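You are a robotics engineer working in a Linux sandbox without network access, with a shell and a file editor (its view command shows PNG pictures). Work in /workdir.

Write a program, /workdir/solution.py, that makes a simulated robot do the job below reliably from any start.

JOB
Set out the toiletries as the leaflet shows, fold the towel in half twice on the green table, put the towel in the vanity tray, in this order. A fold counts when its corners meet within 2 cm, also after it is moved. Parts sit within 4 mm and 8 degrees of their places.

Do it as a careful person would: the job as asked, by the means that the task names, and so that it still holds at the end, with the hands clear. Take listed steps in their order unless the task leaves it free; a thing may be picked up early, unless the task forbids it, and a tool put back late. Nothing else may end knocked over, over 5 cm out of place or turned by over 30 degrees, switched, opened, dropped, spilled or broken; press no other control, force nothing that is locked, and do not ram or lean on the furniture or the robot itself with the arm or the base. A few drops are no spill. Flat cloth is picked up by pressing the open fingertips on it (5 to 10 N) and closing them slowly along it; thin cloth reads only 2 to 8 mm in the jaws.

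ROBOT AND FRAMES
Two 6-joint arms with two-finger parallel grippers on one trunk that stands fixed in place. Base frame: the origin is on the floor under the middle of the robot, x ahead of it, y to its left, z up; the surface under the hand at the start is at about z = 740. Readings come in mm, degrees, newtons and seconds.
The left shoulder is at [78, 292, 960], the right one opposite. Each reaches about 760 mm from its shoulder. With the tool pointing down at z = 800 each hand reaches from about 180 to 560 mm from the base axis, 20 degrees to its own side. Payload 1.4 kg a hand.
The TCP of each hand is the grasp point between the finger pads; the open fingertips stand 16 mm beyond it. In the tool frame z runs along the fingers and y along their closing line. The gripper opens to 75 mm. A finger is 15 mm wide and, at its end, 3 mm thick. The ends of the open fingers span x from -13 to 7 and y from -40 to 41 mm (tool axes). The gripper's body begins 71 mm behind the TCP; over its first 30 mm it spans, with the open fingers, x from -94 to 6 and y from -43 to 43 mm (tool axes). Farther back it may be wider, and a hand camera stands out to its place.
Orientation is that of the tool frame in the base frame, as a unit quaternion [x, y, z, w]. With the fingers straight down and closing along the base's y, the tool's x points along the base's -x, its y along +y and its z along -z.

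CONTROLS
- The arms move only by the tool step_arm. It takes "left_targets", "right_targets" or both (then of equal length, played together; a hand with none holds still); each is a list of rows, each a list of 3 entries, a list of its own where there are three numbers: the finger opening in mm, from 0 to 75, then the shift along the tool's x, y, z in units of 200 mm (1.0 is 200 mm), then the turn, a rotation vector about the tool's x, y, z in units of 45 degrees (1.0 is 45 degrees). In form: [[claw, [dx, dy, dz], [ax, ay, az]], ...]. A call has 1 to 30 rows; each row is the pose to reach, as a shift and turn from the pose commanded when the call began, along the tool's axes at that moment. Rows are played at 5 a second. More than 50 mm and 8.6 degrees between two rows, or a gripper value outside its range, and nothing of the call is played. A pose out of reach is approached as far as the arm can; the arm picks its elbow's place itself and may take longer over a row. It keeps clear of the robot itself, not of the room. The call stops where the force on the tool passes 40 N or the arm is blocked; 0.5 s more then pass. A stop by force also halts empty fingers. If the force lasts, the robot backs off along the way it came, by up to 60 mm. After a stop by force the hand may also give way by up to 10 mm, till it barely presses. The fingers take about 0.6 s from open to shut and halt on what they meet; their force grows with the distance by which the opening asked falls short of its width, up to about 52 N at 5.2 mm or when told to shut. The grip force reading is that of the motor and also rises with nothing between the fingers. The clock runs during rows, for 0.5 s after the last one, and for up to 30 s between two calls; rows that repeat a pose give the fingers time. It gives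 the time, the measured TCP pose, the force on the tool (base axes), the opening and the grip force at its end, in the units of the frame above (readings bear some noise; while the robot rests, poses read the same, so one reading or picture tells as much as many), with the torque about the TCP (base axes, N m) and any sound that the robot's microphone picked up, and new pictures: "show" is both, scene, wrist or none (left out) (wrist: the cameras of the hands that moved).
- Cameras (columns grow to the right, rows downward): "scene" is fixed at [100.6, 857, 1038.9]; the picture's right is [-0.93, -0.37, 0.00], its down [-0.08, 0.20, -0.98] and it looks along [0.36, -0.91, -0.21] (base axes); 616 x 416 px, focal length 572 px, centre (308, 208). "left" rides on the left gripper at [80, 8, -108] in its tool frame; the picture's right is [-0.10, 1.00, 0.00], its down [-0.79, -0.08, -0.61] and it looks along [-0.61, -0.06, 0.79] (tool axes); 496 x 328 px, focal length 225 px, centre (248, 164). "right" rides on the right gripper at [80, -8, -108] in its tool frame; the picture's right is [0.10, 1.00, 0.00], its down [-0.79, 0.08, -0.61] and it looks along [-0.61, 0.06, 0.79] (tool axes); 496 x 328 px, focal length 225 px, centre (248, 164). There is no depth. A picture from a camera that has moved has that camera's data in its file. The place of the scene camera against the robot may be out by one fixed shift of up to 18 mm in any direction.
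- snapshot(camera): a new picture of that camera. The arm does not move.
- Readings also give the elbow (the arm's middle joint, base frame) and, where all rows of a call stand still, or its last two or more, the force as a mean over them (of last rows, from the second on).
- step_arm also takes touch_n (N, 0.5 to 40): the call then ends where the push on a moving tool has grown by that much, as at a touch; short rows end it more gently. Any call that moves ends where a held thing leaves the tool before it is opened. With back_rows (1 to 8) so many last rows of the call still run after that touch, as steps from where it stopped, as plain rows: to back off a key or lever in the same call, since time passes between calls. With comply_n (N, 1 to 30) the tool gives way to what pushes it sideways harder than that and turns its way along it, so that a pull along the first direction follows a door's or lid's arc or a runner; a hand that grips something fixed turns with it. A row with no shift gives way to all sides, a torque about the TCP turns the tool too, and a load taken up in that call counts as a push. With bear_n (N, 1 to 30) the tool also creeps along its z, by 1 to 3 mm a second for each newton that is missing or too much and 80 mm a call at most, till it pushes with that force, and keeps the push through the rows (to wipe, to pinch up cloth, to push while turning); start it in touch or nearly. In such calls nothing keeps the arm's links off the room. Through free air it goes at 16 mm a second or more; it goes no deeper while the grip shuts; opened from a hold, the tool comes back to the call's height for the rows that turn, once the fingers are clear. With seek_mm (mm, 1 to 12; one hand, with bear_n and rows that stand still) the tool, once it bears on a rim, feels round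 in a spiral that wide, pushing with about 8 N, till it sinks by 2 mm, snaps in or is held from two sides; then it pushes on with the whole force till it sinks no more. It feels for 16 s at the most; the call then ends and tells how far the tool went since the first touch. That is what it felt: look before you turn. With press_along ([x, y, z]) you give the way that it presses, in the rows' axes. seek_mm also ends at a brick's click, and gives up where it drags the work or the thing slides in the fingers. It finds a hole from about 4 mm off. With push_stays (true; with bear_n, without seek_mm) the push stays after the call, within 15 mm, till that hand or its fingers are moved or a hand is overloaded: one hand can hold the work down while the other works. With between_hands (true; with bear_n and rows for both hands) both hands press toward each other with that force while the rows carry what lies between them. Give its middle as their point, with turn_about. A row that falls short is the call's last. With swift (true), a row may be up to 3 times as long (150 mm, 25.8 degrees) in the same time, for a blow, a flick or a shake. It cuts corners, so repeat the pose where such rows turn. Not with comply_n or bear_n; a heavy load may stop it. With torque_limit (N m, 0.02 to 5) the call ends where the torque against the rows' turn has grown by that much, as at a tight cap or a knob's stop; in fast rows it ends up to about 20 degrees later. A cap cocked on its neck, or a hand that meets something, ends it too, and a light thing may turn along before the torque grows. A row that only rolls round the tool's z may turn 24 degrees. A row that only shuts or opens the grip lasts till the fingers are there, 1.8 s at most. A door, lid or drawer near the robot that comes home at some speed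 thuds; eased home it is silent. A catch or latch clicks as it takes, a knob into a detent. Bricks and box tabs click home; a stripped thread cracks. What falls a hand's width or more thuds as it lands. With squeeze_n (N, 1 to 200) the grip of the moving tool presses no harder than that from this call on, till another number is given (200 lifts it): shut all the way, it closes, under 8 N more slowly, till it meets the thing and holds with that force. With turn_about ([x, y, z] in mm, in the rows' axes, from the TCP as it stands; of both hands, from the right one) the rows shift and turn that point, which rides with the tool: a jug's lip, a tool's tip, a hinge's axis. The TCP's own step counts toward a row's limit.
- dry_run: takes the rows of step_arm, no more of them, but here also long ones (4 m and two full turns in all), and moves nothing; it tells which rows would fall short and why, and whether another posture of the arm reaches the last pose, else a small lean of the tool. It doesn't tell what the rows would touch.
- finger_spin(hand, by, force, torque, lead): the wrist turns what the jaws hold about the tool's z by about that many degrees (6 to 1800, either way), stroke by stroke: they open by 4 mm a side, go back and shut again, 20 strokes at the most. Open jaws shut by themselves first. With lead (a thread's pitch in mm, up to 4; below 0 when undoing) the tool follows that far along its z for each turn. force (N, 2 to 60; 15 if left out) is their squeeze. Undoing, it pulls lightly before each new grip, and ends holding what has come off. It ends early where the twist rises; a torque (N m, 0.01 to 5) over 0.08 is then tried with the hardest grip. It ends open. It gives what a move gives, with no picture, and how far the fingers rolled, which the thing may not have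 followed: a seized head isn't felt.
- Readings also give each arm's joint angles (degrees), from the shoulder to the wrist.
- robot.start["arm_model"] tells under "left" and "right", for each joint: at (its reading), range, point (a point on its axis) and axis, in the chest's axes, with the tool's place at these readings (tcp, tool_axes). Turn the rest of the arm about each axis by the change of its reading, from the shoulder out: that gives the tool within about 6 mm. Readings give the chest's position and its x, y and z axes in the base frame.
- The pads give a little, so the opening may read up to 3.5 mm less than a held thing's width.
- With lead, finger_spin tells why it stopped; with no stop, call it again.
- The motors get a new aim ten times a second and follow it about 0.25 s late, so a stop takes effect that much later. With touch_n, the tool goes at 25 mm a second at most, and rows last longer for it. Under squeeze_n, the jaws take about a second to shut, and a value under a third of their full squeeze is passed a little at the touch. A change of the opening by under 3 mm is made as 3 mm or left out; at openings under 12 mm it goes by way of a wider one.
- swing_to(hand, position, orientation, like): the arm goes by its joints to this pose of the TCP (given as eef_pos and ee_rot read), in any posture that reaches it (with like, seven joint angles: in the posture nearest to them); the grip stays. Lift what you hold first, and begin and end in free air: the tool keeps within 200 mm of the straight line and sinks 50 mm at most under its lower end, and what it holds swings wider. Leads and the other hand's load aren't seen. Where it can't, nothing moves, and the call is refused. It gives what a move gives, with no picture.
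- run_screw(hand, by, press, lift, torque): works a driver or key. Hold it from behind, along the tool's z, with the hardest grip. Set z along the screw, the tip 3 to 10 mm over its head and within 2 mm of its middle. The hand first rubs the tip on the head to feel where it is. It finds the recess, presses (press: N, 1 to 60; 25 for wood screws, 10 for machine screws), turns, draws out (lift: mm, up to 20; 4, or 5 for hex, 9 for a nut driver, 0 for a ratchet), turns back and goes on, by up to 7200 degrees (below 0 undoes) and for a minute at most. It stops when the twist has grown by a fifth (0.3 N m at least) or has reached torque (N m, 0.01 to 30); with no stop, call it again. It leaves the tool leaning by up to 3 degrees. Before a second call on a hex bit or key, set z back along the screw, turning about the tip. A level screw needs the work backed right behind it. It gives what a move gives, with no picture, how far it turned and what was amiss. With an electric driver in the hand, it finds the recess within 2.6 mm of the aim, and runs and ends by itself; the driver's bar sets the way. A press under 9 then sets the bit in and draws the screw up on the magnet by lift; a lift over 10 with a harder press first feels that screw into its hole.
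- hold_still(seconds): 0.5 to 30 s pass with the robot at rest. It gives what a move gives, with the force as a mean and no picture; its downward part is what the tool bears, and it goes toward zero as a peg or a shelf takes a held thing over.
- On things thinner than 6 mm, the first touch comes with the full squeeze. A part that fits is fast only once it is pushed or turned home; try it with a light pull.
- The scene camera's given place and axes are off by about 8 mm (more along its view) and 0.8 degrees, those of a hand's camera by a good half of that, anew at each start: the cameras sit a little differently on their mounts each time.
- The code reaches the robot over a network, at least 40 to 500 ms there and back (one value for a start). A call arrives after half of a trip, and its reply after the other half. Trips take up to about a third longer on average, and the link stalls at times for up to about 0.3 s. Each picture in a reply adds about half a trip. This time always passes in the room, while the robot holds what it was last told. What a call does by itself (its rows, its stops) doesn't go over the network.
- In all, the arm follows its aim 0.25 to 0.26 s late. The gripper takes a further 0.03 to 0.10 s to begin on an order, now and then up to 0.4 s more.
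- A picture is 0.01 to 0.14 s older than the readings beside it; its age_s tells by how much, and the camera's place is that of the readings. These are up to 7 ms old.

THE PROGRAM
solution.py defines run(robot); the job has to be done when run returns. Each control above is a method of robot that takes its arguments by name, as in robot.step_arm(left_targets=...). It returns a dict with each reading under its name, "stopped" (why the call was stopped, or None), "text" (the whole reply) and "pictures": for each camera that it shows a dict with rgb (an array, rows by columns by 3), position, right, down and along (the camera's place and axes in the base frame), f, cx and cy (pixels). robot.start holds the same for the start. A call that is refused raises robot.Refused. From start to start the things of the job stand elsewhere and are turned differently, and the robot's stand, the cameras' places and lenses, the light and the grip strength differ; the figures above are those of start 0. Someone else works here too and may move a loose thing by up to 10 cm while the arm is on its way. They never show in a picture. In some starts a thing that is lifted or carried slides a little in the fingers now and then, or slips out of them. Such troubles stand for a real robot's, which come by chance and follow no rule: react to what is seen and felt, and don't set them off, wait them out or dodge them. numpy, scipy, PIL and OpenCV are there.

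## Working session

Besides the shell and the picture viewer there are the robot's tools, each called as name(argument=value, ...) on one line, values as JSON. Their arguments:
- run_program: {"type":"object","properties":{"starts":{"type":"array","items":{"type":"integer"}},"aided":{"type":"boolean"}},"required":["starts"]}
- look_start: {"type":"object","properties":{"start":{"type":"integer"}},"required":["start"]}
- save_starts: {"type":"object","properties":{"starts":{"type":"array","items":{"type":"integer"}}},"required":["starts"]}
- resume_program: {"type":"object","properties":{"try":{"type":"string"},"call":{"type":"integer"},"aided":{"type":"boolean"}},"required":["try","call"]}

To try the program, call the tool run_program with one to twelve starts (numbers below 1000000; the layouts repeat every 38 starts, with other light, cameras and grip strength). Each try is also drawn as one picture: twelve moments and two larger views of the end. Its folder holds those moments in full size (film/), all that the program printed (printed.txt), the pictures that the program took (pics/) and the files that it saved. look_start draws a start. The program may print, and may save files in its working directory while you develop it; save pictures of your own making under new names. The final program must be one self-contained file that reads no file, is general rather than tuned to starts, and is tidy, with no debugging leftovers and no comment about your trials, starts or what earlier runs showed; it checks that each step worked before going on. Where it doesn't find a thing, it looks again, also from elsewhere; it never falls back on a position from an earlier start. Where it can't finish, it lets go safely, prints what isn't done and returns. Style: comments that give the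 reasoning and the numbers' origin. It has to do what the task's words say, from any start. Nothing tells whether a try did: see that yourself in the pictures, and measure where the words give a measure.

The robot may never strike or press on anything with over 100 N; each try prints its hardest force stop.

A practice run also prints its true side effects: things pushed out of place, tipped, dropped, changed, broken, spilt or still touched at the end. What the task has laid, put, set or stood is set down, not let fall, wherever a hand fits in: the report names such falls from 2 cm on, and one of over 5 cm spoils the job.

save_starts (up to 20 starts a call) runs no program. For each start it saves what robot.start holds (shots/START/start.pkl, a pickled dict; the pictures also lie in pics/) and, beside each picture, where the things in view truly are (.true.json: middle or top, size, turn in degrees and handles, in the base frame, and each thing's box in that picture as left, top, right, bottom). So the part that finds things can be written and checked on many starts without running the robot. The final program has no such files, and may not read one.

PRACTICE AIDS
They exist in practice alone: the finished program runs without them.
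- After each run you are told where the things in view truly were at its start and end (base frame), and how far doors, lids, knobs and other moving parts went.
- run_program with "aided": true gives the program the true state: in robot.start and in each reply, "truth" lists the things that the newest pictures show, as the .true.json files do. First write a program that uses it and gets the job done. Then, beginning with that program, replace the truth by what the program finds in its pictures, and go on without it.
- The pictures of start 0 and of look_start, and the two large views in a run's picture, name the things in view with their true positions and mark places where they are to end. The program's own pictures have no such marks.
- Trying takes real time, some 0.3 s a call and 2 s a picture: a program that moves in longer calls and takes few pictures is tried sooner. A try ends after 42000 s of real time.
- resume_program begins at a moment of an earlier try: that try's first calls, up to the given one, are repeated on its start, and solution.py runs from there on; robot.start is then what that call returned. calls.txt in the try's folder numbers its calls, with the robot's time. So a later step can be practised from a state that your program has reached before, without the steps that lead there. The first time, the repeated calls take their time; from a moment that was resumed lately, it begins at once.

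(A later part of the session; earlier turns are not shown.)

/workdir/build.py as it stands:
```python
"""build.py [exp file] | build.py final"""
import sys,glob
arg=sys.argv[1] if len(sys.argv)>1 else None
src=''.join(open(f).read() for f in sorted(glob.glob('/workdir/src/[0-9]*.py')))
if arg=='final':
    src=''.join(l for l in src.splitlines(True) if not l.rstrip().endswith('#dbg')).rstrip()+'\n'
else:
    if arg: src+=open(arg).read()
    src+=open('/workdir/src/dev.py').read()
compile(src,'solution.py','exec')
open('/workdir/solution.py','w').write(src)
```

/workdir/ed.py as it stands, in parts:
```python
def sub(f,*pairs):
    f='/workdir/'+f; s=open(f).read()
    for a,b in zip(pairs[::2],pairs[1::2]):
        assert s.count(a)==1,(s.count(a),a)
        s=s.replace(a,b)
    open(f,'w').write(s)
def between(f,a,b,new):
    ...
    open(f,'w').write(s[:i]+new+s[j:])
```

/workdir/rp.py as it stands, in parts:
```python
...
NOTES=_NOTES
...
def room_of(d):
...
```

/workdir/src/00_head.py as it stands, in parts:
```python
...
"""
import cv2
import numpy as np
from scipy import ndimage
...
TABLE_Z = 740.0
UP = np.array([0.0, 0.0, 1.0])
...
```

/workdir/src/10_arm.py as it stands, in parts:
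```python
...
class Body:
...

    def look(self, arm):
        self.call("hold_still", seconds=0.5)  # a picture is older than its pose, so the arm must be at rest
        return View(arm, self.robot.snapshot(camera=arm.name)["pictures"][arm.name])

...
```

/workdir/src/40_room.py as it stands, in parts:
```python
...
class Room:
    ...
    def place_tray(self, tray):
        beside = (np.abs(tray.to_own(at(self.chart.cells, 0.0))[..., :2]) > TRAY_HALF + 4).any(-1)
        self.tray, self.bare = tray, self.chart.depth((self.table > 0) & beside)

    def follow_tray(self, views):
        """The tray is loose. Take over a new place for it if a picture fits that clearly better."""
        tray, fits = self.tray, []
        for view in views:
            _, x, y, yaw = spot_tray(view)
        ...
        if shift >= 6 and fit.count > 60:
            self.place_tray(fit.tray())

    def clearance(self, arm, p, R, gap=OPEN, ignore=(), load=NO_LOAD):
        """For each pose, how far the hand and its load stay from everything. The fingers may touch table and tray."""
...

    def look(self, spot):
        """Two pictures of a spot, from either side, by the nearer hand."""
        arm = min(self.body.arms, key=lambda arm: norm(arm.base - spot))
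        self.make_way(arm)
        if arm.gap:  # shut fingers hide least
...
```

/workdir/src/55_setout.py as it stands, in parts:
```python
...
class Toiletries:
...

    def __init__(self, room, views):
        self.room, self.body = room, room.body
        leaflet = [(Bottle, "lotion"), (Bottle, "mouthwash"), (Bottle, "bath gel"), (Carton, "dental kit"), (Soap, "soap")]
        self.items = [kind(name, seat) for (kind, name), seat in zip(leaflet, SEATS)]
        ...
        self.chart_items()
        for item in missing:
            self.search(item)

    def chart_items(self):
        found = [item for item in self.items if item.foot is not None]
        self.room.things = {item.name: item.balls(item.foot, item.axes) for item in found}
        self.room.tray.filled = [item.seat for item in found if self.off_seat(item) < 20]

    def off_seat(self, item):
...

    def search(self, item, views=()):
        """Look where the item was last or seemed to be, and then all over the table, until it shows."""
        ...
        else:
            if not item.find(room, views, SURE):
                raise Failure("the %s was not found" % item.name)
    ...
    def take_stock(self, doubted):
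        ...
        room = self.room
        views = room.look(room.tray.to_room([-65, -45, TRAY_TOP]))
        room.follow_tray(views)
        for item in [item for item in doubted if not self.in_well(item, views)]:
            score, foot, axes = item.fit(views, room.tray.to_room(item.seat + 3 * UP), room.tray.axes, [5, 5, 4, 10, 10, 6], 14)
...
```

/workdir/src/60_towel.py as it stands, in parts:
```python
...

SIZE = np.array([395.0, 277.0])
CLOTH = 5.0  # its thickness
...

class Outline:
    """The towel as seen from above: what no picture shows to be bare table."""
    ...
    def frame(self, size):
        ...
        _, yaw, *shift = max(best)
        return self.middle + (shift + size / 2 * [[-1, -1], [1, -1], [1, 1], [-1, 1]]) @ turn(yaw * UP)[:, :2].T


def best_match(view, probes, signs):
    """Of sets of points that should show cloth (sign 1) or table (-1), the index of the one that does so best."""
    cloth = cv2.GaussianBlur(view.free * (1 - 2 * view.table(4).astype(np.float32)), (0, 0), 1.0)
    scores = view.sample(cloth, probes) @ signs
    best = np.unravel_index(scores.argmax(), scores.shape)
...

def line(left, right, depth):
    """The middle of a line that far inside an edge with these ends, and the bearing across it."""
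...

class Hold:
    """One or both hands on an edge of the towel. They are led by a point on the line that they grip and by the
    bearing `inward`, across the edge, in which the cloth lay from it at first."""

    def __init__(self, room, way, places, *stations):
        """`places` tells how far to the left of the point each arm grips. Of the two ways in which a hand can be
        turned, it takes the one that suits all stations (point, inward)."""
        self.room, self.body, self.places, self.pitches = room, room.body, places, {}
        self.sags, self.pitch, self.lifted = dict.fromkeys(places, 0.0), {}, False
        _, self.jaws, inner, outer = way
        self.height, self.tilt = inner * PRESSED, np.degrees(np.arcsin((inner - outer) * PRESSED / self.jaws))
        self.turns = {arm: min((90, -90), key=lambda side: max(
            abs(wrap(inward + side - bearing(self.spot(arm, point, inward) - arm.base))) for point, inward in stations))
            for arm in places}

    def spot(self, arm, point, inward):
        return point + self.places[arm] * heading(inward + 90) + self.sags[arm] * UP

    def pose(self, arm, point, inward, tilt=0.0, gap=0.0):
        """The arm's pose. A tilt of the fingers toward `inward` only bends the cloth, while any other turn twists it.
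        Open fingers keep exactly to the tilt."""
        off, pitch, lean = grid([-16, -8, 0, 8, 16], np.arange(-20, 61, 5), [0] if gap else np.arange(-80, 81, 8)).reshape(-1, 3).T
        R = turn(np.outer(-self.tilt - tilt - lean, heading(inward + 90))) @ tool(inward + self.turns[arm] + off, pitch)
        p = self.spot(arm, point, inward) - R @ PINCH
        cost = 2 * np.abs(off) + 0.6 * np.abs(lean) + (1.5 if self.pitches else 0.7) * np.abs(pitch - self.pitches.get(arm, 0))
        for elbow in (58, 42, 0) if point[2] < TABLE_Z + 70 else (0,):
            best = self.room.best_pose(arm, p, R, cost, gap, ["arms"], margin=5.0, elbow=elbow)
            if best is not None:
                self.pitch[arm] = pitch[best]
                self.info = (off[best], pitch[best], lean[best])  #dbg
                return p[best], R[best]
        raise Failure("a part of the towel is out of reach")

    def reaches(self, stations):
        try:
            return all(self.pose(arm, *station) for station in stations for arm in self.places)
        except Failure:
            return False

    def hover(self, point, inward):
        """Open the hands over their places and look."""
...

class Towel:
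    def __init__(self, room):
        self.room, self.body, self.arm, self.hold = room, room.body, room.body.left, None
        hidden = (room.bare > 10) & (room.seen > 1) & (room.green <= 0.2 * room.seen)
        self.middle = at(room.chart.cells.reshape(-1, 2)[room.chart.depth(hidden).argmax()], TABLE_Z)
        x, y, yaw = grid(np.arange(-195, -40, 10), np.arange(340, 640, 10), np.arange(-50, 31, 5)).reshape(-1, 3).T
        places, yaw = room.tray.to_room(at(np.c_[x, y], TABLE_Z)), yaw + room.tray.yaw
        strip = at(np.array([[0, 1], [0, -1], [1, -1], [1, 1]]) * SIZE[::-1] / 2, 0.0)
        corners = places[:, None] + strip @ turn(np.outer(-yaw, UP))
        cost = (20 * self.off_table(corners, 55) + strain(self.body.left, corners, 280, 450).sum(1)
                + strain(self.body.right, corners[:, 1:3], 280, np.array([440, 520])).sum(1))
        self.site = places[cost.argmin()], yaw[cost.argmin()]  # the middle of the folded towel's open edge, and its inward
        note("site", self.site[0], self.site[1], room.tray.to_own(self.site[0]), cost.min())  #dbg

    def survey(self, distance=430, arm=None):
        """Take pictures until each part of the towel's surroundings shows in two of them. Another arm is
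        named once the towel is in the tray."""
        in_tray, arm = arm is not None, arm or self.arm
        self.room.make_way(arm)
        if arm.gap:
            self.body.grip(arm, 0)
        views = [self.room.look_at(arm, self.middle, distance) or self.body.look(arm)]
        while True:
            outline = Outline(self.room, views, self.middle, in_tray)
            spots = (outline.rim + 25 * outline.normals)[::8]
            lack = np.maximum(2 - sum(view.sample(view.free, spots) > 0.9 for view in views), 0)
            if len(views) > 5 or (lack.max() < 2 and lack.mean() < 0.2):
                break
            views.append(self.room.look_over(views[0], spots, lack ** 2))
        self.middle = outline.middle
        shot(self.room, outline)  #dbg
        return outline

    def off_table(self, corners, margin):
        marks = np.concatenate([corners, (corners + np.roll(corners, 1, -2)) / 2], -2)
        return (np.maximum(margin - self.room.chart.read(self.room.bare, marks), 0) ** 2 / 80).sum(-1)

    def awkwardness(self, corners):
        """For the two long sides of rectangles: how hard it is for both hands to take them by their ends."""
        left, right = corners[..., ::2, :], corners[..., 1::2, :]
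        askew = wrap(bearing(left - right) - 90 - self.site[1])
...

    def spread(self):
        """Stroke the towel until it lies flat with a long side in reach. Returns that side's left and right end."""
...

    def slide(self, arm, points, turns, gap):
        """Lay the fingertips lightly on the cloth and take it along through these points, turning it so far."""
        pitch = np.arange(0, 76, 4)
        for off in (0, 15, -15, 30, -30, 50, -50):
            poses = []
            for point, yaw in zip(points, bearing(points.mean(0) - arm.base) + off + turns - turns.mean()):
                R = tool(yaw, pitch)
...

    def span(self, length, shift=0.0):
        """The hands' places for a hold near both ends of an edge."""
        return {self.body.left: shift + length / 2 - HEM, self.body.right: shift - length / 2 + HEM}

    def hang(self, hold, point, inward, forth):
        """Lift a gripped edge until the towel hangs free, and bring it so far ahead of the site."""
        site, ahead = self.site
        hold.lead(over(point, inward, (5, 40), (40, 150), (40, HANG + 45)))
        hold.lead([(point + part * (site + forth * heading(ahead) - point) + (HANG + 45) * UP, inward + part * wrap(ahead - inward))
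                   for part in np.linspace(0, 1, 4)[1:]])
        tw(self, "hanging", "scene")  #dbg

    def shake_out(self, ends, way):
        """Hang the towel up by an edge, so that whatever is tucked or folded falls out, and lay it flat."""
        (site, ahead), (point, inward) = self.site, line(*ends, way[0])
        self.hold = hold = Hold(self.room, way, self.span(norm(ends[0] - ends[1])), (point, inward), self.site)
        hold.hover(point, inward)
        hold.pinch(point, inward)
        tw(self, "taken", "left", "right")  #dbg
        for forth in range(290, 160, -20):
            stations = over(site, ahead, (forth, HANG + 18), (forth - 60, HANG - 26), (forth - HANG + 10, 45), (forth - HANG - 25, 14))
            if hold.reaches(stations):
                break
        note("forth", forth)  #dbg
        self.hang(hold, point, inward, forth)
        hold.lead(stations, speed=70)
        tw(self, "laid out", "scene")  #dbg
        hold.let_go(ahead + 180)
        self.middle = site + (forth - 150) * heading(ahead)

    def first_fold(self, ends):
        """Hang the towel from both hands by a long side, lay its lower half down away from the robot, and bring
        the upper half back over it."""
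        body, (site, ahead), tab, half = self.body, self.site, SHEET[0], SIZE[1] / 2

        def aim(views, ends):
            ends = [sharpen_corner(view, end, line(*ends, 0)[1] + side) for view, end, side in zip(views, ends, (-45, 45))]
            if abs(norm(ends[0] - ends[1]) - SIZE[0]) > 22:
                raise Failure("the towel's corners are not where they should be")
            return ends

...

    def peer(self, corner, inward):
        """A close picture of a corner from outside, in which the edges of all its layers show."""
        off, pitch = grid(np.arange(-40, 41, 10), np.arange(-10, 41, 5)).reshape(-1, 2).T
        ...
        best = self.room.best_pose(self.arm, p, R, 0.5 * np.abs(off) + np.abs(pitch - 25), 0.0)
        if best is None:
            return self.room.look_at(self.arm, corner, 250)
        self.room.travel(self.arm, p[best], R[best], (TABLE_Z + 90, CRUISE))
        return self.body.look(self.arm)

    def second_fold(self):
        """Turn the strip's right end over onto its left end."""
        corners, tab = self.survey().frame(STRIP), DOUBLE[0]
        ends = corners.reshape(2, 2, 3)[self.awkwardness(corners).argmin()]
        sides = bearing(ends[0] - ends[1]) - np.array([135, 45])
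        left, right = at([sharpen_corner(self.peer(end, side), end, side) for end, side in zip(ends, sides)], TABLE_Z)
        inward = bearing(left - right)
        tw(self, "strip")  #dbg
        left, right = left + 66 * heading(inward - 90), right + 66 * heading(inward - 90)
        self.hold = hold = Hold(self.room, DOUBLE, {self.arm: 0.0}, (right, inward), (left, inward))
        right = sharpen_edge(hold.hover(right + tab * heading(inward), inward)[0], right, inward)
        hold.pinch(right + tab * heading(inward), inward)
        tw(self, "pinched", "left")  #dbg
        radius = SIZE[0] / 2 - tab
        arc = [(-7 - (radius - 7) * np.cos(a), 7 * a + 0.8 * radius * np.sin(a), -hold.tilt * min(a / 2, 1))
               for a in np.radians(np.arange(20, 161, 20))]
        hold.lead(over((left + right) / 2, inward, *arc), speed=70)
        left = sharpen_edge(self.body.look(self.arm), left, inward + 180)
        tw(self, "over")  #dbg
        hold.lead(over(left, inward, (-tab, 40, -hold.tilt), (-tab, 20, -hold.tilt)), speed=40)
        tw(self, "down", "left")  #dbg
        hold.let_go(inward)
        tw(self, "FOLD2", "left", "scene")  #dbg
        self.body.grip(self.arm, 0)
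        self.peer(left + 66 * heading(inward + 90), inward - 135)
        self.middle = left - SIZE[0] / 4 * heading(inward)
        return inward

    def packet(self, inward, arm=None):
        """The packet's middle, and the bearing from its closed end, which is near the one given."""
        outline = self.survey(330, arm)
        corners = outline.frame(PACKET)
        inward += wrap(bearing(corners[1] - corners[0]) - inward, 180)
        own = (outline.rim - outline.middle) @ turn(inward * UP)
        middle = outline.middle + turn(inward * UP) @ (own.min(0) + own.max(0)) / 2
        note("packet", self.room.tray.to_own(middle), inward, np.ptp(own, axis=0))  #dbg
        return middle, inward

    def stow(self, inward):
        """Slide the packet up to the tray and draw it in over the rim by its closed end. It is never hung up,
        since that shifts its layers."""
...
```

```bash
cd /workdir && cp src/60_towel.py exp/towel_v5.txt && python3 - <<'E'
from ed import *
f='src/60_towel.py'
between(f,'SIZE = np.array','class Outline:','''# The towel's outline as the hand cameras measure it: flat, folded once, and twice with its bulging crease.
SIZE, STRIP, PACKET = np.array([[395.0, 277.0], [395.0, 143.0], [214.0, 148.0]])
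CLOTH, PRESSED = 5.5, 3.5  # a layer's thickness, loose and under a fingertip
PINCH = np.array([2.0, 0.0, TIP])  # where the shut fingertips meet the table (tool axes)
HEM = 22.0  # an edge is held this far from its corners: a finger's width and some room for error
HANG = 265.0  # the towel's width, less what is between the fingers

# Ways to pinch the cloth: how far inside the edge the inner finger comes down, the opening, and how many layers lie
# under the inner and the outer finger. With less depth an edge slides out; with more, a loop is drawn in beside it.
Grip = namedtuple("Grip", "depth jaws inner outer")
SHEET, DOUBLE, CREASE, TOP_LAYER = Grip(23, 43, 1, 0), Grip(30, 50, 2, 0), Grip(38, 58, 4, 0), Grip(66, 36, 2, 2)


class Undone(Failure):
    """A fold is not good, so the towel has to be opened again."""


def strain(arm, points, nearest, farthest):
    """A cost for working outside these distances from the shoulder, or close to the robot's plinth."""
    radius, plinth = norm((points - arm.base)[..., :2]), norm(np.maximum(points - PLINTH, 0))
    return (np.maximum(nearest - radius, 0) ** 2 / 100 + np.maximum(radius - farthest, 0) ** 2 / 400
            + np.maximum(75 - plinth, 0) ** 2 / 8)


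''')
sub('src/00_head.py','import cv2\n','from collections import namedtuple\n\nimport cv2\n')
sub(f,'''        return self.middle + (shift + size / 2 * [[-1, -1], [1, -1], [1, 1], [-1, 1]]) @ turn(yaw * UP)[:, :2].T
''','''        return self.middle + (shift + size / 2 * [[-1, -1], [1, -1], [1, 1], [-1, 1]]) @ turn(yaw * UP)[:, :2].T

    def girth(self, point, way):
        """The mean width of a band of 60 mm that crosses the towel at a point with this bearing."""
        return (np.abs((self.points - point) @ heading(way + 90)) < 30).sum() * self.chart.step ** 2 / 60
''',
'''    """Of sets of points that should show cloth (sign 1) or table (-1), the index of the one that does so best."""
    cloth = cv2.GaussianBlur(view.free * (1 - 2 * view.table(4).astype(np.float32)), (0, 0), 1.0)
''','''    """Of sets of points that should show cloth (sign 1) or what it lies on (-1), the index of the one that does so best."""
    cloth = cv2.GaussianBlur(view.free * np.where(view.table(4) | view.wood(), -1.0, 1.0), (0, 0), 1.0)
''',
'''def line(left, right, depth):''','''def top_inset(view, corner, inward, layers):
    """How far the top layer's corner lies inside this corner of the outline. Seen from outside, each layer's edge
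    is a step from dark to bright; the innermost step along either side is the top layer's."""
    depths = np.arange(-4.0, 50)
    leg = at(grid(np.arange(24, 52, 3), depths), 0.0)
    points = at(corner + np.array([leg, leg[..., [1, 0, 2]]]) @ turn((45 - inward) * UP), TABLE_Z + layers * CLOTH + 2)
    light = view.sample(np.log(cv2.GaussianBlur(view.light, (0, 0), 0.8) + 10), points)
    steps = ndimage.gaussian_filter(light, (0, 0.5, 1), (0, 0, 1)) - ndimage.gaussian_filter(light, (0, 0.5, 5), (0, 0, 1))
    sharp = (steps > 0.04) & (ndimage.minimum_filter1d(view.sample(view.free, points), 11) > 0.9)
    return norm(np.median((sharp * depths).max(2), 1))


def line(left, right, depth=0.0):''')
between(f,'class Hold:','class Towel:','''class Hold:
    """One or both hands on an edge of the towel. They are led by a point on the line that they grip and by the
    bearing `inward`, across the edge, in which the cloth lay from it at first."""

    def __init__(self, room, grip, places, *stations):
        """`places` tells how far to the left of the point each arm grips. Of the two ways in which a hand can be
        turned, it takes the one that suits all stations (point, inward)."""
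        self.room, self.body, self.grip, self.places, self.hung = room, room.body, grip, places, False
        self.tilt = np.degrees(np.arcsin((grip.inner - grip.outer) * PRESSED / grip.jaws))  # both fingertips then bear
        self.sags, self.pitches = dict.fromkeys(places, 0.0), {}
        self.turns = {arm: min((90, -90), key=lambda side: max(
            abs(wrap(inward + side - bearing(self.spot(arm, point, inward) - arm.base))) for point, inward in stations))
            for arm in places}

    def spot(self, arm, point, inward):
        return point + self.places[arm] * heading(inward + 90) + self.sags[arm] * UP

    def pose(self, arm, point, inward, tilt=0.0, gap=0.0):
        """The hand's place, axes and pitch along the edge. A tilt of the fingers toward `inward` only bends the
        cloth, while any other turn twists it. Open fingers keep exactly to the tilt."""
        leans = [0] if gap else np.arange(-80, 81, 8)
        off, pitch, lean = grid([-16, -8, 0, 8, 16], np.arange(-20, 61, 5), leans).reshape(-1, 3).T
        R = turn(np.outer(-self.tilt - tilt - lean, heading(inward + 90))) @ tool(inward + self.turns[arm] + off, pitch)
        p = self.spot(arm, point, inward) - R @ PINCH
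        twist = 1.5 * np.abs(pitch - self.pitches[arm]) if self.pitches else 0.7 * np.abs(pitch)
        for elbow in (58, 42, 0) if point[2] < TABLE_Z + 70 else (0,):  # a nearly straight arm is hard to steer
            best = self.room.best_pose(arm, p, R, 2 * np.abs(off) + 0.6 * np.abs(lean) + twist, gap, ["arms"], 5.0, elbow)
            if best is not None:
                self.info = (off[best], pitch[best], lean[best])  #dbg
                return p[best], R[best], pitch[best]
        raise Failure("a part of the towel is out of reach")

    def reaches(self, stations):
        try:
            return all(self.pose(arm, *station) for station in stations for arm in self.places)
        except Failure:
            return False

    def hover(self, point, inward):
        """Open the hands over their places and look."""
        for arm in self.places:
            p, R, _ = self.pose(arm, point - self.grip.jaws / 2 * heading(inward), inward, gap=self.grip.jaws)
            self.room.travel(arm, p + 75 * UP, R)
            self.body.grip(arm, self.grip.jaws, squeeze_n=200)
        return [self.body.look(arm) for arm in self.places]

    def pinch(self, point, inward):
        """The inner finger holds the cloth down while the outer one sweeps the edge up against it."""
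        jaws, height = self.grip.jaws, self.grip.inner * PRESSED
        across = heading(inward) * np.cos(np.radians(self.tilt)) + UP * np.sin(np.radians(self.tilt))
        poses = {arm: self.pose(arm, point + height * UP, inward, gap=jaws) for arm in self.places}
        self.body.move_all({arm: [(p - jaws / 2 * across + z * UP, R) for z in (35, 2)]
                            for arm, (p, R, _) in poses.items()}, speed=70)
        gaps = np.r_[jaws, np.linspace(jaws, 0, 18), 0, 0]
        for _ in range(4):
            try:
                self.body.track({arm: (arm.solve(p - gaps[:, None] / 2 * across, R, arm.q)[0], gaps)
                                 for arm, (p, R, _) in poses.items()}, press=5.0)
                break
            except Slipped:  # the cloth gives way between the pads as it rises: go on from there
                opening = max(arm.opening for arm in poses)
                gaps = np.r_[opening, opening, gaps[gaps < opening], 0]
        for arm, (p, _, pitch) in poses.items():  # an arm that reaches far is truly lower than it reads
            self.sags[arm], self.pitches[arm] = arm.pose()[0][2] - p[2] + height, pitch
            note("  pinch", arm.name, (arm.pose()[0] - p) @ turn(inward * UP), "gap", arm.opening, arm.force, "pitch", pitch)  #dbg
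        self.check()

    def check(self):
        if min(arm.opening for arm in self.places) < 1.2:
            raise Slipped("the towel is not in the fingers")

    def lead(self, stations, speed=100.0):
        """Go through (point, inward) or (point, inward, tilt)."""
        self.body.move_all({arm: [self.pose(arm, *station)[:2] for station in stations] for arm in self.places}, speed)
        for arm in self.places: note("  led", arm.name, (arm.pose()[0] - self.pose(arm, *stations[-1])[0]) @ turn(stations[-1][1] * UP), np.array(self.info), "gap", arm.opening)  #dbg
        self.check()

    def let_go(self, outward, share=1.0):
        """Open toward the side on which the edge is to fall, or by a share of that where there is little room, and rise."""
        poses, way, self.places = {arm: arm.pose() for arm in self.places}, share * heading(outward), {}
        self.body.move_all({arm: [(p + 4 * UP + 12 * way, R, 24), (p + 22 * UP + 25 * way, R, 24 + 20 * share)]
                            for arm, (p, R) in poses.items()}, speed=25)
        self.body.move_all({arm: [(p + 85 * UP + 25 * way, R)] for arm, (p, R) in poses.items()})


''')
s=open('/workdir/'+f).read()
stroke=s[s.index('    def off_table(self'):s.index('    def spread(self)')]
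slide=s[s.index('    def slide(self'):s.index('    def span(self')]
peer=s[s.index('    def peer(self'):s.index('    def second_fold(self')]
between(f,'class Towel:',None,'''class Towel:
    """Spreads the towel, folds it and brings it into the tray. It lies to the left of the tray, so the left arm does
    what takes one hand."""

    def __init__(self, room):
        self.room, self.body, self.arm = room, room.body, room.body.left
        hidden = (room.bare > 10) & (room.seen > 1) & (room.green <= 0.2 * room.seen)
        self.middle = at(room.chart.cells.reshape(-1, 2)[room.chart.depth(hidden).argmax()], TABLE_Z)
        self.folds, self.hold, self.site = 0, None, None
        self.axis = None  # once it is folded twice, the bearing from the second crease to the open end

    def put_away(self):
        """Take the steps in turn. Each begins with a look at what the one before has left."""
        refolds = 0
        for _ in range(20):
            try:
                (self.first_fold, self.second_fold, self.stow)[self.folds]()
                if self.folds == 2:
                    return
                self.folds += 1
            except Failure as failure:
                note("FAILED", self.folds, failure)  #dbg
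                self.set_down()
                if isinstance(failure, Undone):
                    self.folds, refolds = 0, refolds + 1
                if refolds > 3:
                    raise
        raise Failure("the towel could not be handled")

    def survey(self, distance=430, in_tray=False):
        """Take pictures until each part of the towel's surroundings shows in two of them."""
        arm = self.room.nearer_arm(self.middle) if in_tray else self.arm
        self.room.make_way(arm)
        if arm.gap:
            self.body.grip(arm, 0)
        views = [self.room.look_at(arm, self.middle, distance) or self.body.look(arm)]
        while True:
            outline = Outline(self.room, views, self.middle, in_tray)
            spots = (outline.rim + 25 * outline.normals)[::8]
            lack = np.maximum(2 - sum(view.sample(view.free, spots) > 0.9 for view in views), 0)
            if len(views) > 5 or (lack.max() < 2 and lack.mean() < 0.2):
                break
            views.append(self.room.look_over(views[0], spots, lack ** 2))
        if self.room.tray_astray(views):
            self.room.look_at_tray()
            self.room.make_way(arm)
            outline = Outline(self.room, views, self.middle, in_tray)
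        self.middle = outline.middle
        shot(self.room, outline)  #dbg
        return outline

    def draw_back(self):
        """Draw the heap away from the toiletries, in case it covers one."""
        start = at(self.survey().middle, TABLE_Z + 3)
        ends = start + 130 * heading(self.room.tray.yaw + np.array([90, 65, 115, 40]))
        self.slide(np.linspace(start, ends[self.within_reach(ends).argmax()], 3))

    def choose_site(self):
        """Where both hands fold best: the middle of the folded towel's open edge, and the bearing across it."""
        tray = self.room.tray
        x, y, yaw = grid(np.arange(-235, 40, 10), np.arange(300, 640, 10), np.arange(-50, 31, 5)).reshape(-1, 3).T
        places = tray.to_room(at(np.c_[x, y], TABLE_Z))
        strip = at(np.array([[0, 1], [0, -1], [1, -1], [1, 1]]) * SIZE[::-1] / 2, 0.0)
        corners = places[:, None] + strip @ turn(np.outer(-yaw, UP))
        cost = (20 * self.off_table(corners, np.array([55, 55, 25, 25, 55, 40, 25, 40]))
                + strain(self.body.left, corners, 280, 450).sum(1)
                + strain(self.body.right, corners[:, 1:3], 280, np.array([440, 520])).sum(1))
        for i in np.argsort(cost)[:300:3]:
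            site = places[i], yaw[i]
            if Hold(self.room, SHEET, self.span(SIZE[0], 15), site).reaches(over(*site, (-10, 11), (0, HANG + 45), (170, 115))):
                note("site", *site, tray.to_own(site[0]), cost[i], cost.min())  #dbg
                return site
        raise Failure("there is no room on the table to fold the towel")

'''+stroke+'''    def near_side(self, corners):
        """The left and right end of a rectangle's handier long side."""
        return corners.reshape(2, 2, 3)[self.awkwardness(corners).argmin()]

    def spread(self):
        """Stroke the towel until it lies flat with a long side in reach, and return that side's ends. Where strokes
        lead nowhere, lift it and lay it down anew. Tucks at the far side do no harm: they fall out when it hangs."""
        tired, widest, plucks = [], 0.0, 0
        for count in range(40):
            outline = self.survey()
            corners = outline.frame(SIZE)
            for a, b in zip(corners, np.roll(corners, 1, 0)): mark(a, (255, 255, 255), to=b)  #dbg
            ends = self.near_side(corners)
            note("misses", norm(ends[:, None] - outline.rim).min(1))  #dbg
            flat = norm(ends[:, None] - outline.rim).min(1).max() < 12 and outline.cover > 0.93
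            if flat or outline.cover > widest + 0.03:
                tired, widest = [], outline.cover
            worth, start, end = self.best_stroke(outline, corners, tired[-3:])
            if flat and worth < 5 + count and self.can_take(ends):
                note("SPREAD", ends)  #dbg
                return ends
            # The part of the near side that is a plain edge, short of anything tucked under at its ends.
            way = unit(ends[0] - ends[1])
            along = (outline.rim - ends[1])[norm(np.cross(outline.rim - ends[1], way)) < 12] @ way
            inner = ends[1] + np.outer([along.max(initial=0) - 45, along.min(initial=SIZE[0]) + 45], way)
            try:
                if len(tired) > 1 and outline.cover > 0.8 and len(along) > 60 and self.can_take(inner):
                    widest = 0.0
                    self.shake_out(inner)
                elif len(tired) > 5 or self.creased:
                    widest, plucks = 0.0, plucks + 1
                    self.pluck(outline, plucks - 1)
                else:
                    mark(start, (0, 255, 255), "%.0f" % worth, to=end)  #dbg
                    tired, self.middle = tired + [unit(end - start)], corners.mean(0) + 0.7 * (end - start)
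                    self.slide(at(np.linspace(start, end, 3), TABLE_Z + 3))
            except Failure as failure:  #dbg
                note("spread:", failure); self.set_down()  #dbg
            except Failure:
                self.set_down()
        raise Undone("the towel could not be spread out")

'''+slide.replace('def slide(self, arm, points, turns, gap):','def slide(self, points, turned=0.0, gap=26.0):').replace('        pitch = np.arange(0, 76, 4)\n','        arm, pitch, turns = self.arm, np.arange(0, 76, 4), np.linspace(-turned / 2, turned / 2, len(points))\n').replace(' + turns - turns.mean()',' + turns')+'''    def span(self, length, shift=0.0):
        """The hands' places for a hold near both ends of an edge."""
        return {self.body.left: shift + length / 2 - HEM, self.body.right: shift - length / 2 + HEM}

    def two_handed(self, ends):
        return Hold(self.room, SHEET, self.span(norm(ends[0] - ends[1])), line(*ends), self.site)

    def can_take(self, ends):
        """Whether both hands get at the ends of an edge, with some room for error."""
        point, inward = line(*ends, SHEET.depth - 8)
        stations = [(point + 15 * way, inward, 0.0, SHEET.jaws) for way in heading(inward + np.arange(0, 360, 90))]
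        return self.room.chart.read(self.room.bare, ends).min() > 18 and self.two_handed(ends).reaches(stations)

    def hang(self, point, inward, forth):
        """Lift the gripped edge until the towel hangs free, and bring it so far ahead of the site."""
        site, ahead = self.site
        self.hold.lead(over(point, inward, (5, 40), (40, 150)))
        self.hold.hung, self.creased = True, False
        start, end = point + 40 * heading(inward), site + forth * heading(ahead)
        self.hold.lead([(start + part * (end - start) + (HANG + 45) * UP, inward + part * wrap(ahead - inward))
                        for part in np.linspace(0, 1, 4)])
        tw(self, "hanging", "scene")  #dbg

    def lay_out(self, *taken):
        """Lay the towel down flat while drawing it toward the robot; if it has just been taken, hang it up first."""
        for forth in range(290, 160, -20):
            stations = over(*self.site, (forth, HANG + 18), (forth - 60, HANG - 26), (forth - HANG + 10, 45), (forth - HANG - 25, 14))
            if self.hold.reaches(stations):
                break
        note("forth", forth)  #dbg
        if taken:
            self.hang(*taken, forth)
        self.middle = self.site[0] + (forth - 150) * heading(self.site[1])
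        self.hold.lead(stations, speed=70)
        tw(self, "laid out", "scene")  #dbg
        self.hold.let_go(self.site[1] + 180)

    def shake_out(self, ends):
        """Lift the towel by a part of its edge, so that whatever is tucked under falls out."""
        self.hold, taken = self.two_handed(ends), line(*ends, SHEET.depth)
        self.hold.hover(*taken)
        self.hold.pinch(*taken)
        tw(self, "taken")  #dbg
        self.lay_out(*taken)

    def pluck(self, outline, number):
        """Lift the towel by its top layer at a corner of the outline, another one each time, so that it falls open."""
        peaks = np.flatnonzero(outline.bends == ndimage.maximum_filter1d(outline.bends, 31, mode="wrap"))
        points = at(outline.rim[peaks] - TOP_LAYER.depth * outline.normals[peaks], TABLE_Z)
        # Folding leaves the towel's own corners at the near left.
        cost = (strain(self.arm, points, 260, 480) + np.maximum(70 - outline.bends[peaks], 0)
                - 15 * outline.normals[peaks] @ heading(self.site[1] + 150))
        best = np.argsort(cost)[number % min(3, len(peaks))]
        inward = bearing(-outline.normals[peaks[best]])
        for deeper in (0, 14, -10, 28):
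            taken = points[best] + deeper * heading(inward), inward
            self.set_down()
            self.hold = Hold(self.room, TOP_LAYER, {self.arm: 0.0}, taken, self.site)
            self.hold.hover(*taken)
            self.hold.pinch(*taken)
            if self.arm.opening < 5.2:  # a loop of one layer; that of two reads about 8
                break
        tw(self, "plucked", "left")  #dbg
        self.hold.places[self.arm] = 120.0
        self.lay_out(taken[0] - 120 * heading(inward + 90), inward)

    def set_down(self):
        """After a mishap, put down what is still in the hands, and lift them."""
        hold = self.hold
        if hold and hold.places and hold.hung:
            with suppress(Failure):
                for arm in [arm for arm in hold.places if arm.opening < 1.2]:
                    del hold.places[arm]
                    self.room.park(arm)
                if hold.places:
                    self.lay_out()
        if hold and hold.places:
            for arm in [arm for arm in hold.places if arm.opening > 1.2 and arm.gap == 0]:
                p, R = arm.pose()
                with suppress(Failure):
                    self.body.move(arm, (at(p, min(p[2], self.room.tray.ground(p) + 40)), R), speed=60)
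            hold.let_go(0.0, 0.0)
        self.body.lift_hands()

    def first_fold(self):
        """Hang the towel from both hands by a long side, lay its lower half down away from the robot, and bring
        the upper half back over it."""
        site, ahead = self.site = self.choose_site()

        def aim(views, ends):
            ends = [sharpen_corner(view, end, line(*ends)[1] + side) for view, end, side in zip(views, ends, (-45, 45))]
            if abs(norm(ends[0] - ends[1]) - SIZE[0]) > 22:
                raise Failure("the towel's corners are not where they should be")
            return ends

        ends = self.spread()
        self.hold = hold = self.two_handed(ends)
        ends = aim(hold.hover(*line(*ends, SHEET.depth)), ends)
        hold.places = self.span(norm(ends[0] - ends[1]))
        tw(self, "hover")  #dbg
        hold.pinch(*line(*ends, SHEET.depth))
        tw(self, "pinched", "left", "right")  #dbg
        taut = SIZE[0] + 6  # the soft arms give by about that much
        hold.places = self.span(taut)
        self.hang(*line(*ends, SHEET.depth), -20)
        self.middle = site + STRIP[1] / 2 * heading(ahead)
        # The hands are on their way forth when the lower edge touches, so that it cannot tuck under.
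        hold.lead(over(site, ahead, (-15, HANG + 18), (8, HANG - 4), (42, HANG - 26), (170, 115)), speed=70)
        hold.lead(over(site, ahead, (138, 105), (90, 96), (55, 72)), speed=70)
        ends = aim([self.body.look(arm) for arm in hold.places], site + np.outer([0.5, -0.5], SIZE[0] * heading(ahead + 90)))
        # The second fold makes the inner layer some 18 mm too long (pi times the thickness). Share that between its ends.
        hold.places = self.span(taut, 9.0)
        tw(self, "coming back", "scene")  #dbg
        hold.lead(over(*line(*ends), (24, 35), (14, 2 * CLOTH)), speed=40)  # 14 mm of the edge are in the fingers
        tw(self, "down")  #dbg
        hold.let_go(line(*ends)[1] + 180)
        tw(self, "FOLD1", "scene")  #dbg
        self.creased = True

'''+peer.replace('def peer(self, corner, inward):','def inspect(self, corner, inward, layers):').replace('"""A close picture of a corner from outside, in which the edges of all its layers show."""','"""Look closely at a corner from outside. Returns its place, if its layers meet."""').replace('''        if best is None:
            return self.room.look_at(self.arm, corner, 250)
        self.room.travel(self.arm, p[best], R[best], (TABLE_Z + 90, CRUISE))
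        return self.body.look(self.arm)
''','''        if best is not None:
            self.room.travel(self.arm, p[best], R[best], (TABLE_Z + 90, CRUISE))
        view = (best is None and self.room.look_at(self.arm, corner, 250)) or self.body.look(self.arm)
        corner = sharpen_corner(view, corner, inward)
        note("  inset", layers, top_inset(view, corner, inward, layers), best is not None)  #dbg
        if top_inset(view, corner, inward, layers) > 20:
            raise Undone("the towel's corners do not meet")
        return at(corner, TABLE_Z)
''')+'''    def second_fold(self):
        """Turn the strip's right end over onto its left end, so that the new crease faces the tray."""
        outline, depth = self.survey(), DOUBLE.depth
        left, right = self.near_side(outline.frame(STRIP))
        inward = bearing(left - right)
        # A layer that overshoots the other by 18 mm makes the strip 9 mm wider.
        widths = [outline.girth(end + step * heading(inward), inward - 90) for end, step in ((left, -42), (right, 42))]
        note("  widths", np.array(widths))  #dbg
        tw(self, "strip")  #dbg
        if np.abs(np.array(widths) - SIZE[1] / 2).max() > 9:
            raise Undone("the first fold is askew")
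        left, right = self.inspect(left, inward - 135, 2), self.inspect(right, inward - 45, 2)
        inward = bearing(left - right)
        left, right = left + 66 * heading(inward - 90), right + 66 * heading(inward - 90)  # the middles of the ends
        self.hold = hold = Hold(self.room, DOUBLE, {self.arm: 0.0}, (right, inward), (left, inward))
        right = sharpen_edge(hold.hover(right + depth * heading(inward), inward)[0], right, inward)
        hold.pinch(right + depth * heading(inward), inward)
        tw(self, "pinched", "left")  #dbg
        radius = SIZE[0] / 2 - depth  # the arc stays lower than that, so that it does not pull at the half that lies
        arc = [(-7 - (radius - 7) * np.cos(a), 7 * a + 0.8 * radius * np.sin(a), -hold.tilt * min(a / 2, 1))
               for a in np.radians(np.arange(20, 161, 20))]
        hold.lead(over((left + right) / 2, inward, *arc), speed=70)
        left = sharpen_edge(self.body.look(self.arm), left, inward + 180)
        tw(self, "over")  #dbg
        hold.lead(over(left, inward, (-depth, 40, -hold.tilt), (-depth, 20, -hold.tilt)), speed=40)
        tw(self, "down", "left")  #dbg
        hold.let_go(inward)
        tw(self, "FOLD2", "scene")  #dbg
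        self.middle, self.axis = left - SIZE[0] / 4 * heading(inward), inward

    def find_packet(self):
        """Find the twice folded towel. Returns its length and width, and its rim in the tray's frame."""
        outline = self.survey(330, in_tray=True)
        corners = outline.frame(PACKET)
        self.axis += wrap(bearing(corners[1] - corners[0]) - self.axis, 180)
        own = (outline.rim - outline.middle) @ turn(self.axis * UP)
        self.middle = at(outline.middle + turn(self.axis * UP) @ (own.min(0) + own.max(0)) / 2, TABLE_Z)
        note("packet", self.room.tray.to_own(self.middle), self.axis, np.ptp(own, axis=0))  #dbg
        return np.ptp(own, axis=0)[:2], self.room.tray.to_own(outline.rim)

    def stow(self):
        """Slide the packet up to the tray and draw it in over the rim by its crease. It is never hung up, since that
        shifts its layers."""
        room = self.room
        size, rim = self.find_packet()
        if rim[:, 1].min() > TRAY_HALF[1]:
            if np.abs(size - PACKET).max() > 30:
                raise Undone("the second fold is askew")
            self.inspect(self.middle + turn(self.axis * UP) @ at(size / 2, 0.0), self.axis - 135, 4)
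            room.look_at_tray()
            room.make_way(self.arm)
        tray = room.tray
        arm, last = room.nearer_arm(tray.to_room(at(BAY_MIDDLE, 0.0))), tray.yaw + 90
        places = tray.to_room([[x, 295, TABLE_Z] for x in (-40, -55, -70, -85)])
        stage = places[np.maximum(norm((places - arm.base)[:, :2]), 650).argmin()]
        if rim[:, 1].min() > TRAY_HALF[1]:  # under two fingers set wide, it follows 92 % of the hand's turn
            self.slide(at(np.linspace(self.middle, stage, 3), TABLE_Z + 4 * PRESSED), wrap(last - self.axis) / 0.92, 70.0)
            self.middle, self.axis = stage, last
            size, rim = self.find_packet()
            pk(self, "STAGED")  #dbg
        if rim[:, 1].max() > TRAY_HALF[1] + 10:
            room.make_way(arm)
            # The drag ends with the crease against the bay's far wall.
            inward, end = self.axis, tray.to_room([-38, -41, TRAY_FLOOR])
            crease = self.middle - size[0] / 2 * heading(inward)
            crease[2] = tray.ground(crease)
            self.hold = hold = Hold(room, CREASE, {arm: 0.0}, (crease, inward), (end, last))
            step = CREASE.depth * heading(inward)
            point = sharpen_edge(hold.hover(crease + step, inward)[0], crease, inward) + step
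            hold.pinch(point, inward)
            pk(self, "pinched", arm.name)  #dbg
            # The hand leans away from the toiletries as it comes down.
            stations = over(point, inward, (-8, 30), (-30, 50)) + over(end, last, (120, 60, -15), (60, 42, -25), (0, 22, -30))
            hold.lead(stations if crease[2] == TABLE_Z else stations[::4], speed=60)
            pk(self, "laid", "scene", arm.name)  #dbg
            hold.let_go(last + 180, 0.4)
            self.middle, self.axis = end + 70 * heading(last), last
            size, rim = self.find_packet()
        pk(self, "STOWED", "scene")  #dbg
        if (np.abs(rim[:, :2]) > TRAY_HALF + 10).any():
            raise Failure("the towel is not all in the tray")


''')
sub(f,'self.folds, self.hold, self.site = 0, None, None','self.folds, self.creased, self.hold, self.site = 0, False, None, None')
sub('src/00_head.py','from collections import namedtuple\n','from collections import namedtuple\nfrom contextlib import suppress\n')
r='src/40_room.py'
sub(r,'''        self.tray, self.bare = tray, self.chart.depth((self.table > 0) & beside)

    def follow_tray(self, views):
        """The tray is loose. Take over a new place for it if a picture fits that clearly better."""
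        tray, fits = self.tray, []
''','''        for balls in self.things.values():  # what is in the tray goes along with it
            if self.tray.ground(balls[0, :3]) > TABLE_Z:
                balls[:, :3] = tray.to_room(self.tray.to_own(balls[:, :3]))
        self.tray, self.bare = tray, self.chart.depth((self.table > 0) & beside)

    def tray_astray(self, views):
        """Whether the views show table where the tray should be, or wood beside it."""
        ring = heading(np.arange(0, 360, 3.0))[:, :2]
        ring /= np.abs(ring).max(1, keepdims=True)
        inside, outside = (self.tray.to_room(at(ring * (TRAY_HALF + more), TABLE_Z + 12)) for more in (-8, 22))
        return any(view.sample(view.table(), inside).sum() + view.sample(view.wood(), outside).sum() > 14 for view in views)

    def look_at_tray(self):
        """The tray is loose. Take over a new place for it if a picture fits that clearly better. Returns the views."""
        tray, fits, views = self.tray, [], self.look(self.tray.to_room([-65, -45, TRAY_TOP]))
''','''            self.place_tray(fit.tray())
''','''            self.place_tray(fit.tray())
        return views
''','''    def look(self, spot):
        """Two pictures of a spot, from either side, by the nearer hand."""
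        arm = min(self.body.arms, key=lambda arm: norm(arm.base - spot))
''','''    def nearer_arm(self, spot):
        return min(self.body.arms, key=lambda arm: norm(arm.base - spot))

    def look(self, spot):
        """Two pictures of a spot, from either side, by the nearer hand."""
        arm = self.nearer_arm(spot)
''')
sub('src/10_arm.py','''    def look(self, arm):
''','''    def lift_hands(self):
        for arm in self.arms:
            p, R = arm.pose()
            if p[2] < TABLE_Z + 90:
                self.move(arm, (at(p, TABLE_Z + 130), R), speed=100)

    def look(self, arm):
''')
t='src/55_setout.py'
sub(t,'''        views = room.look(room.tray.to_room([-65, -45, TRAY_TOP]))
        room.follow_tray(views)
''','''        views = room.look_at_tray()
''','''    def __init__(self, room, views):
        self.room, self.body = room, room.body
''','''    def __init__(self, room, views, towel):
        self.room, self.body = room, room.body
''','''        for item in missing:
            self.search(item)
''','''        for item in missing:
            try:
                self.search(item, lenient=False)
            except Failure:
                towel.draw_back()
                for other in sorted(self.items, key=lambda other: other is not item):  # it may have pushed others too
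                    self.search(other)
''','def search(self, item, views=()):','def search(self, item, views=(), lenient=True):','if not item.find(room, views, SURE):','if not (lenient and item.find(room, views, SURE)):')
open('/workdir/src/70_run.py','w').write('''# ---------------------------------------------------------------- the job

def run(robot):
    body, to_do = Body(robot), ["set out the toiletries", "fold the towel twice and put it in the tray"]
    keep(body=body)  #dbg
    try:
        tray, views = calibrate(body)
        room = Room(body, tray, views)
        towel = Towel(room)
        keep(tray=tray, room=room, towel=towel)  #dbg
        toiletries = Toiletries(room, views, towel)
        toiletries.set_out()
        note("SETOUT")  #dbg
        del to_do[0]
        towel.put_away()
        to_do = ["make sure that the toiletries are still in their wells"]
        toiletries.set_out(toiletries.take_stock(toiletries.items))
        to_do = ["draw the hands back"]
        room.park(*body.arms)
        note("DONE")  #dbg
    except (Failure, robot.Refused) as failure:
        note(_tb.format_exc())  #dbg
        print("Stopped, since %s. Not done: %s." % (failure, "; ".join(to_do)))
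        with suppress(Failure, robot.Refused):  # each step puts down what it holds when it fails
            for arm in body.arms:
                body.grip(arm, min(arm.opening + 20, OPEN))
            body.lift_hands()
''')
E
python3 build.py && cat > si0.py <<'E'
from rp import *
import time
for d in ['024_start34','022_start19','042_start36','042_start24','041_start12','041_start17']:
    try: room=room_of(d)
    except Exception as e: print(d,e); continue
    T=Towel(room); t=time.time()
    try: T.choose_site()
    except Failure as e: print(e)
    print(d,NOTES[-1:],time.time()-t)
E
python3 si0.py; grep -h site runs/04[12]_start{36,24,12,17}/notes.txt
```

```text
024_start34 ['[-1] site [171.2 425.3 740. ] 30 [-145.  400.  740.] 186.47 186.47'] 0.45856714248657227
022_start19 ['[-1] site [214.8 381.1 740. ] 30 [-155.  400.  740.] 120.30 120.30'] 0.34433722496032715
042_start36 ['[-1] site [418.  242.5 740. ] 0 [-205.  370.  740.] 76.18 76.18'] 0.20153164863586426
042_start24 ['[-1] site [263.5 294.8 740. ] 0 [-195.  370.  740.] 0.17 0.17'] 0.16562461853027344
041_start12 ['[-1] site [325.9 257.4 740. ] -10 [-155.  530.  740.] 0.06 0.06'] 0.1657397747039795
041_start17 ['[-1] site [289.  315.7 740. ] -10 [-125.  390.  740.] 5.48 5.48'] 0.1604926586151123
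[289] site [428.1 272.4 740. ] -0.17 [-195.  400.  740.] 92.92
[211] site [264.2 325.5 740. ] -0.02 [-195.  400.  740.] 6.70
[292] site [263.5 324.8 740. ] -0.06 [-195.  400.  740.] 6.47
[240] site [315.9 247.4 740. ] -9.87 [-165.  520.  740.] 0.05
[253] site [269.1 325.7 740. ] -0.16 [-145.  400.  740.] 6.76
```

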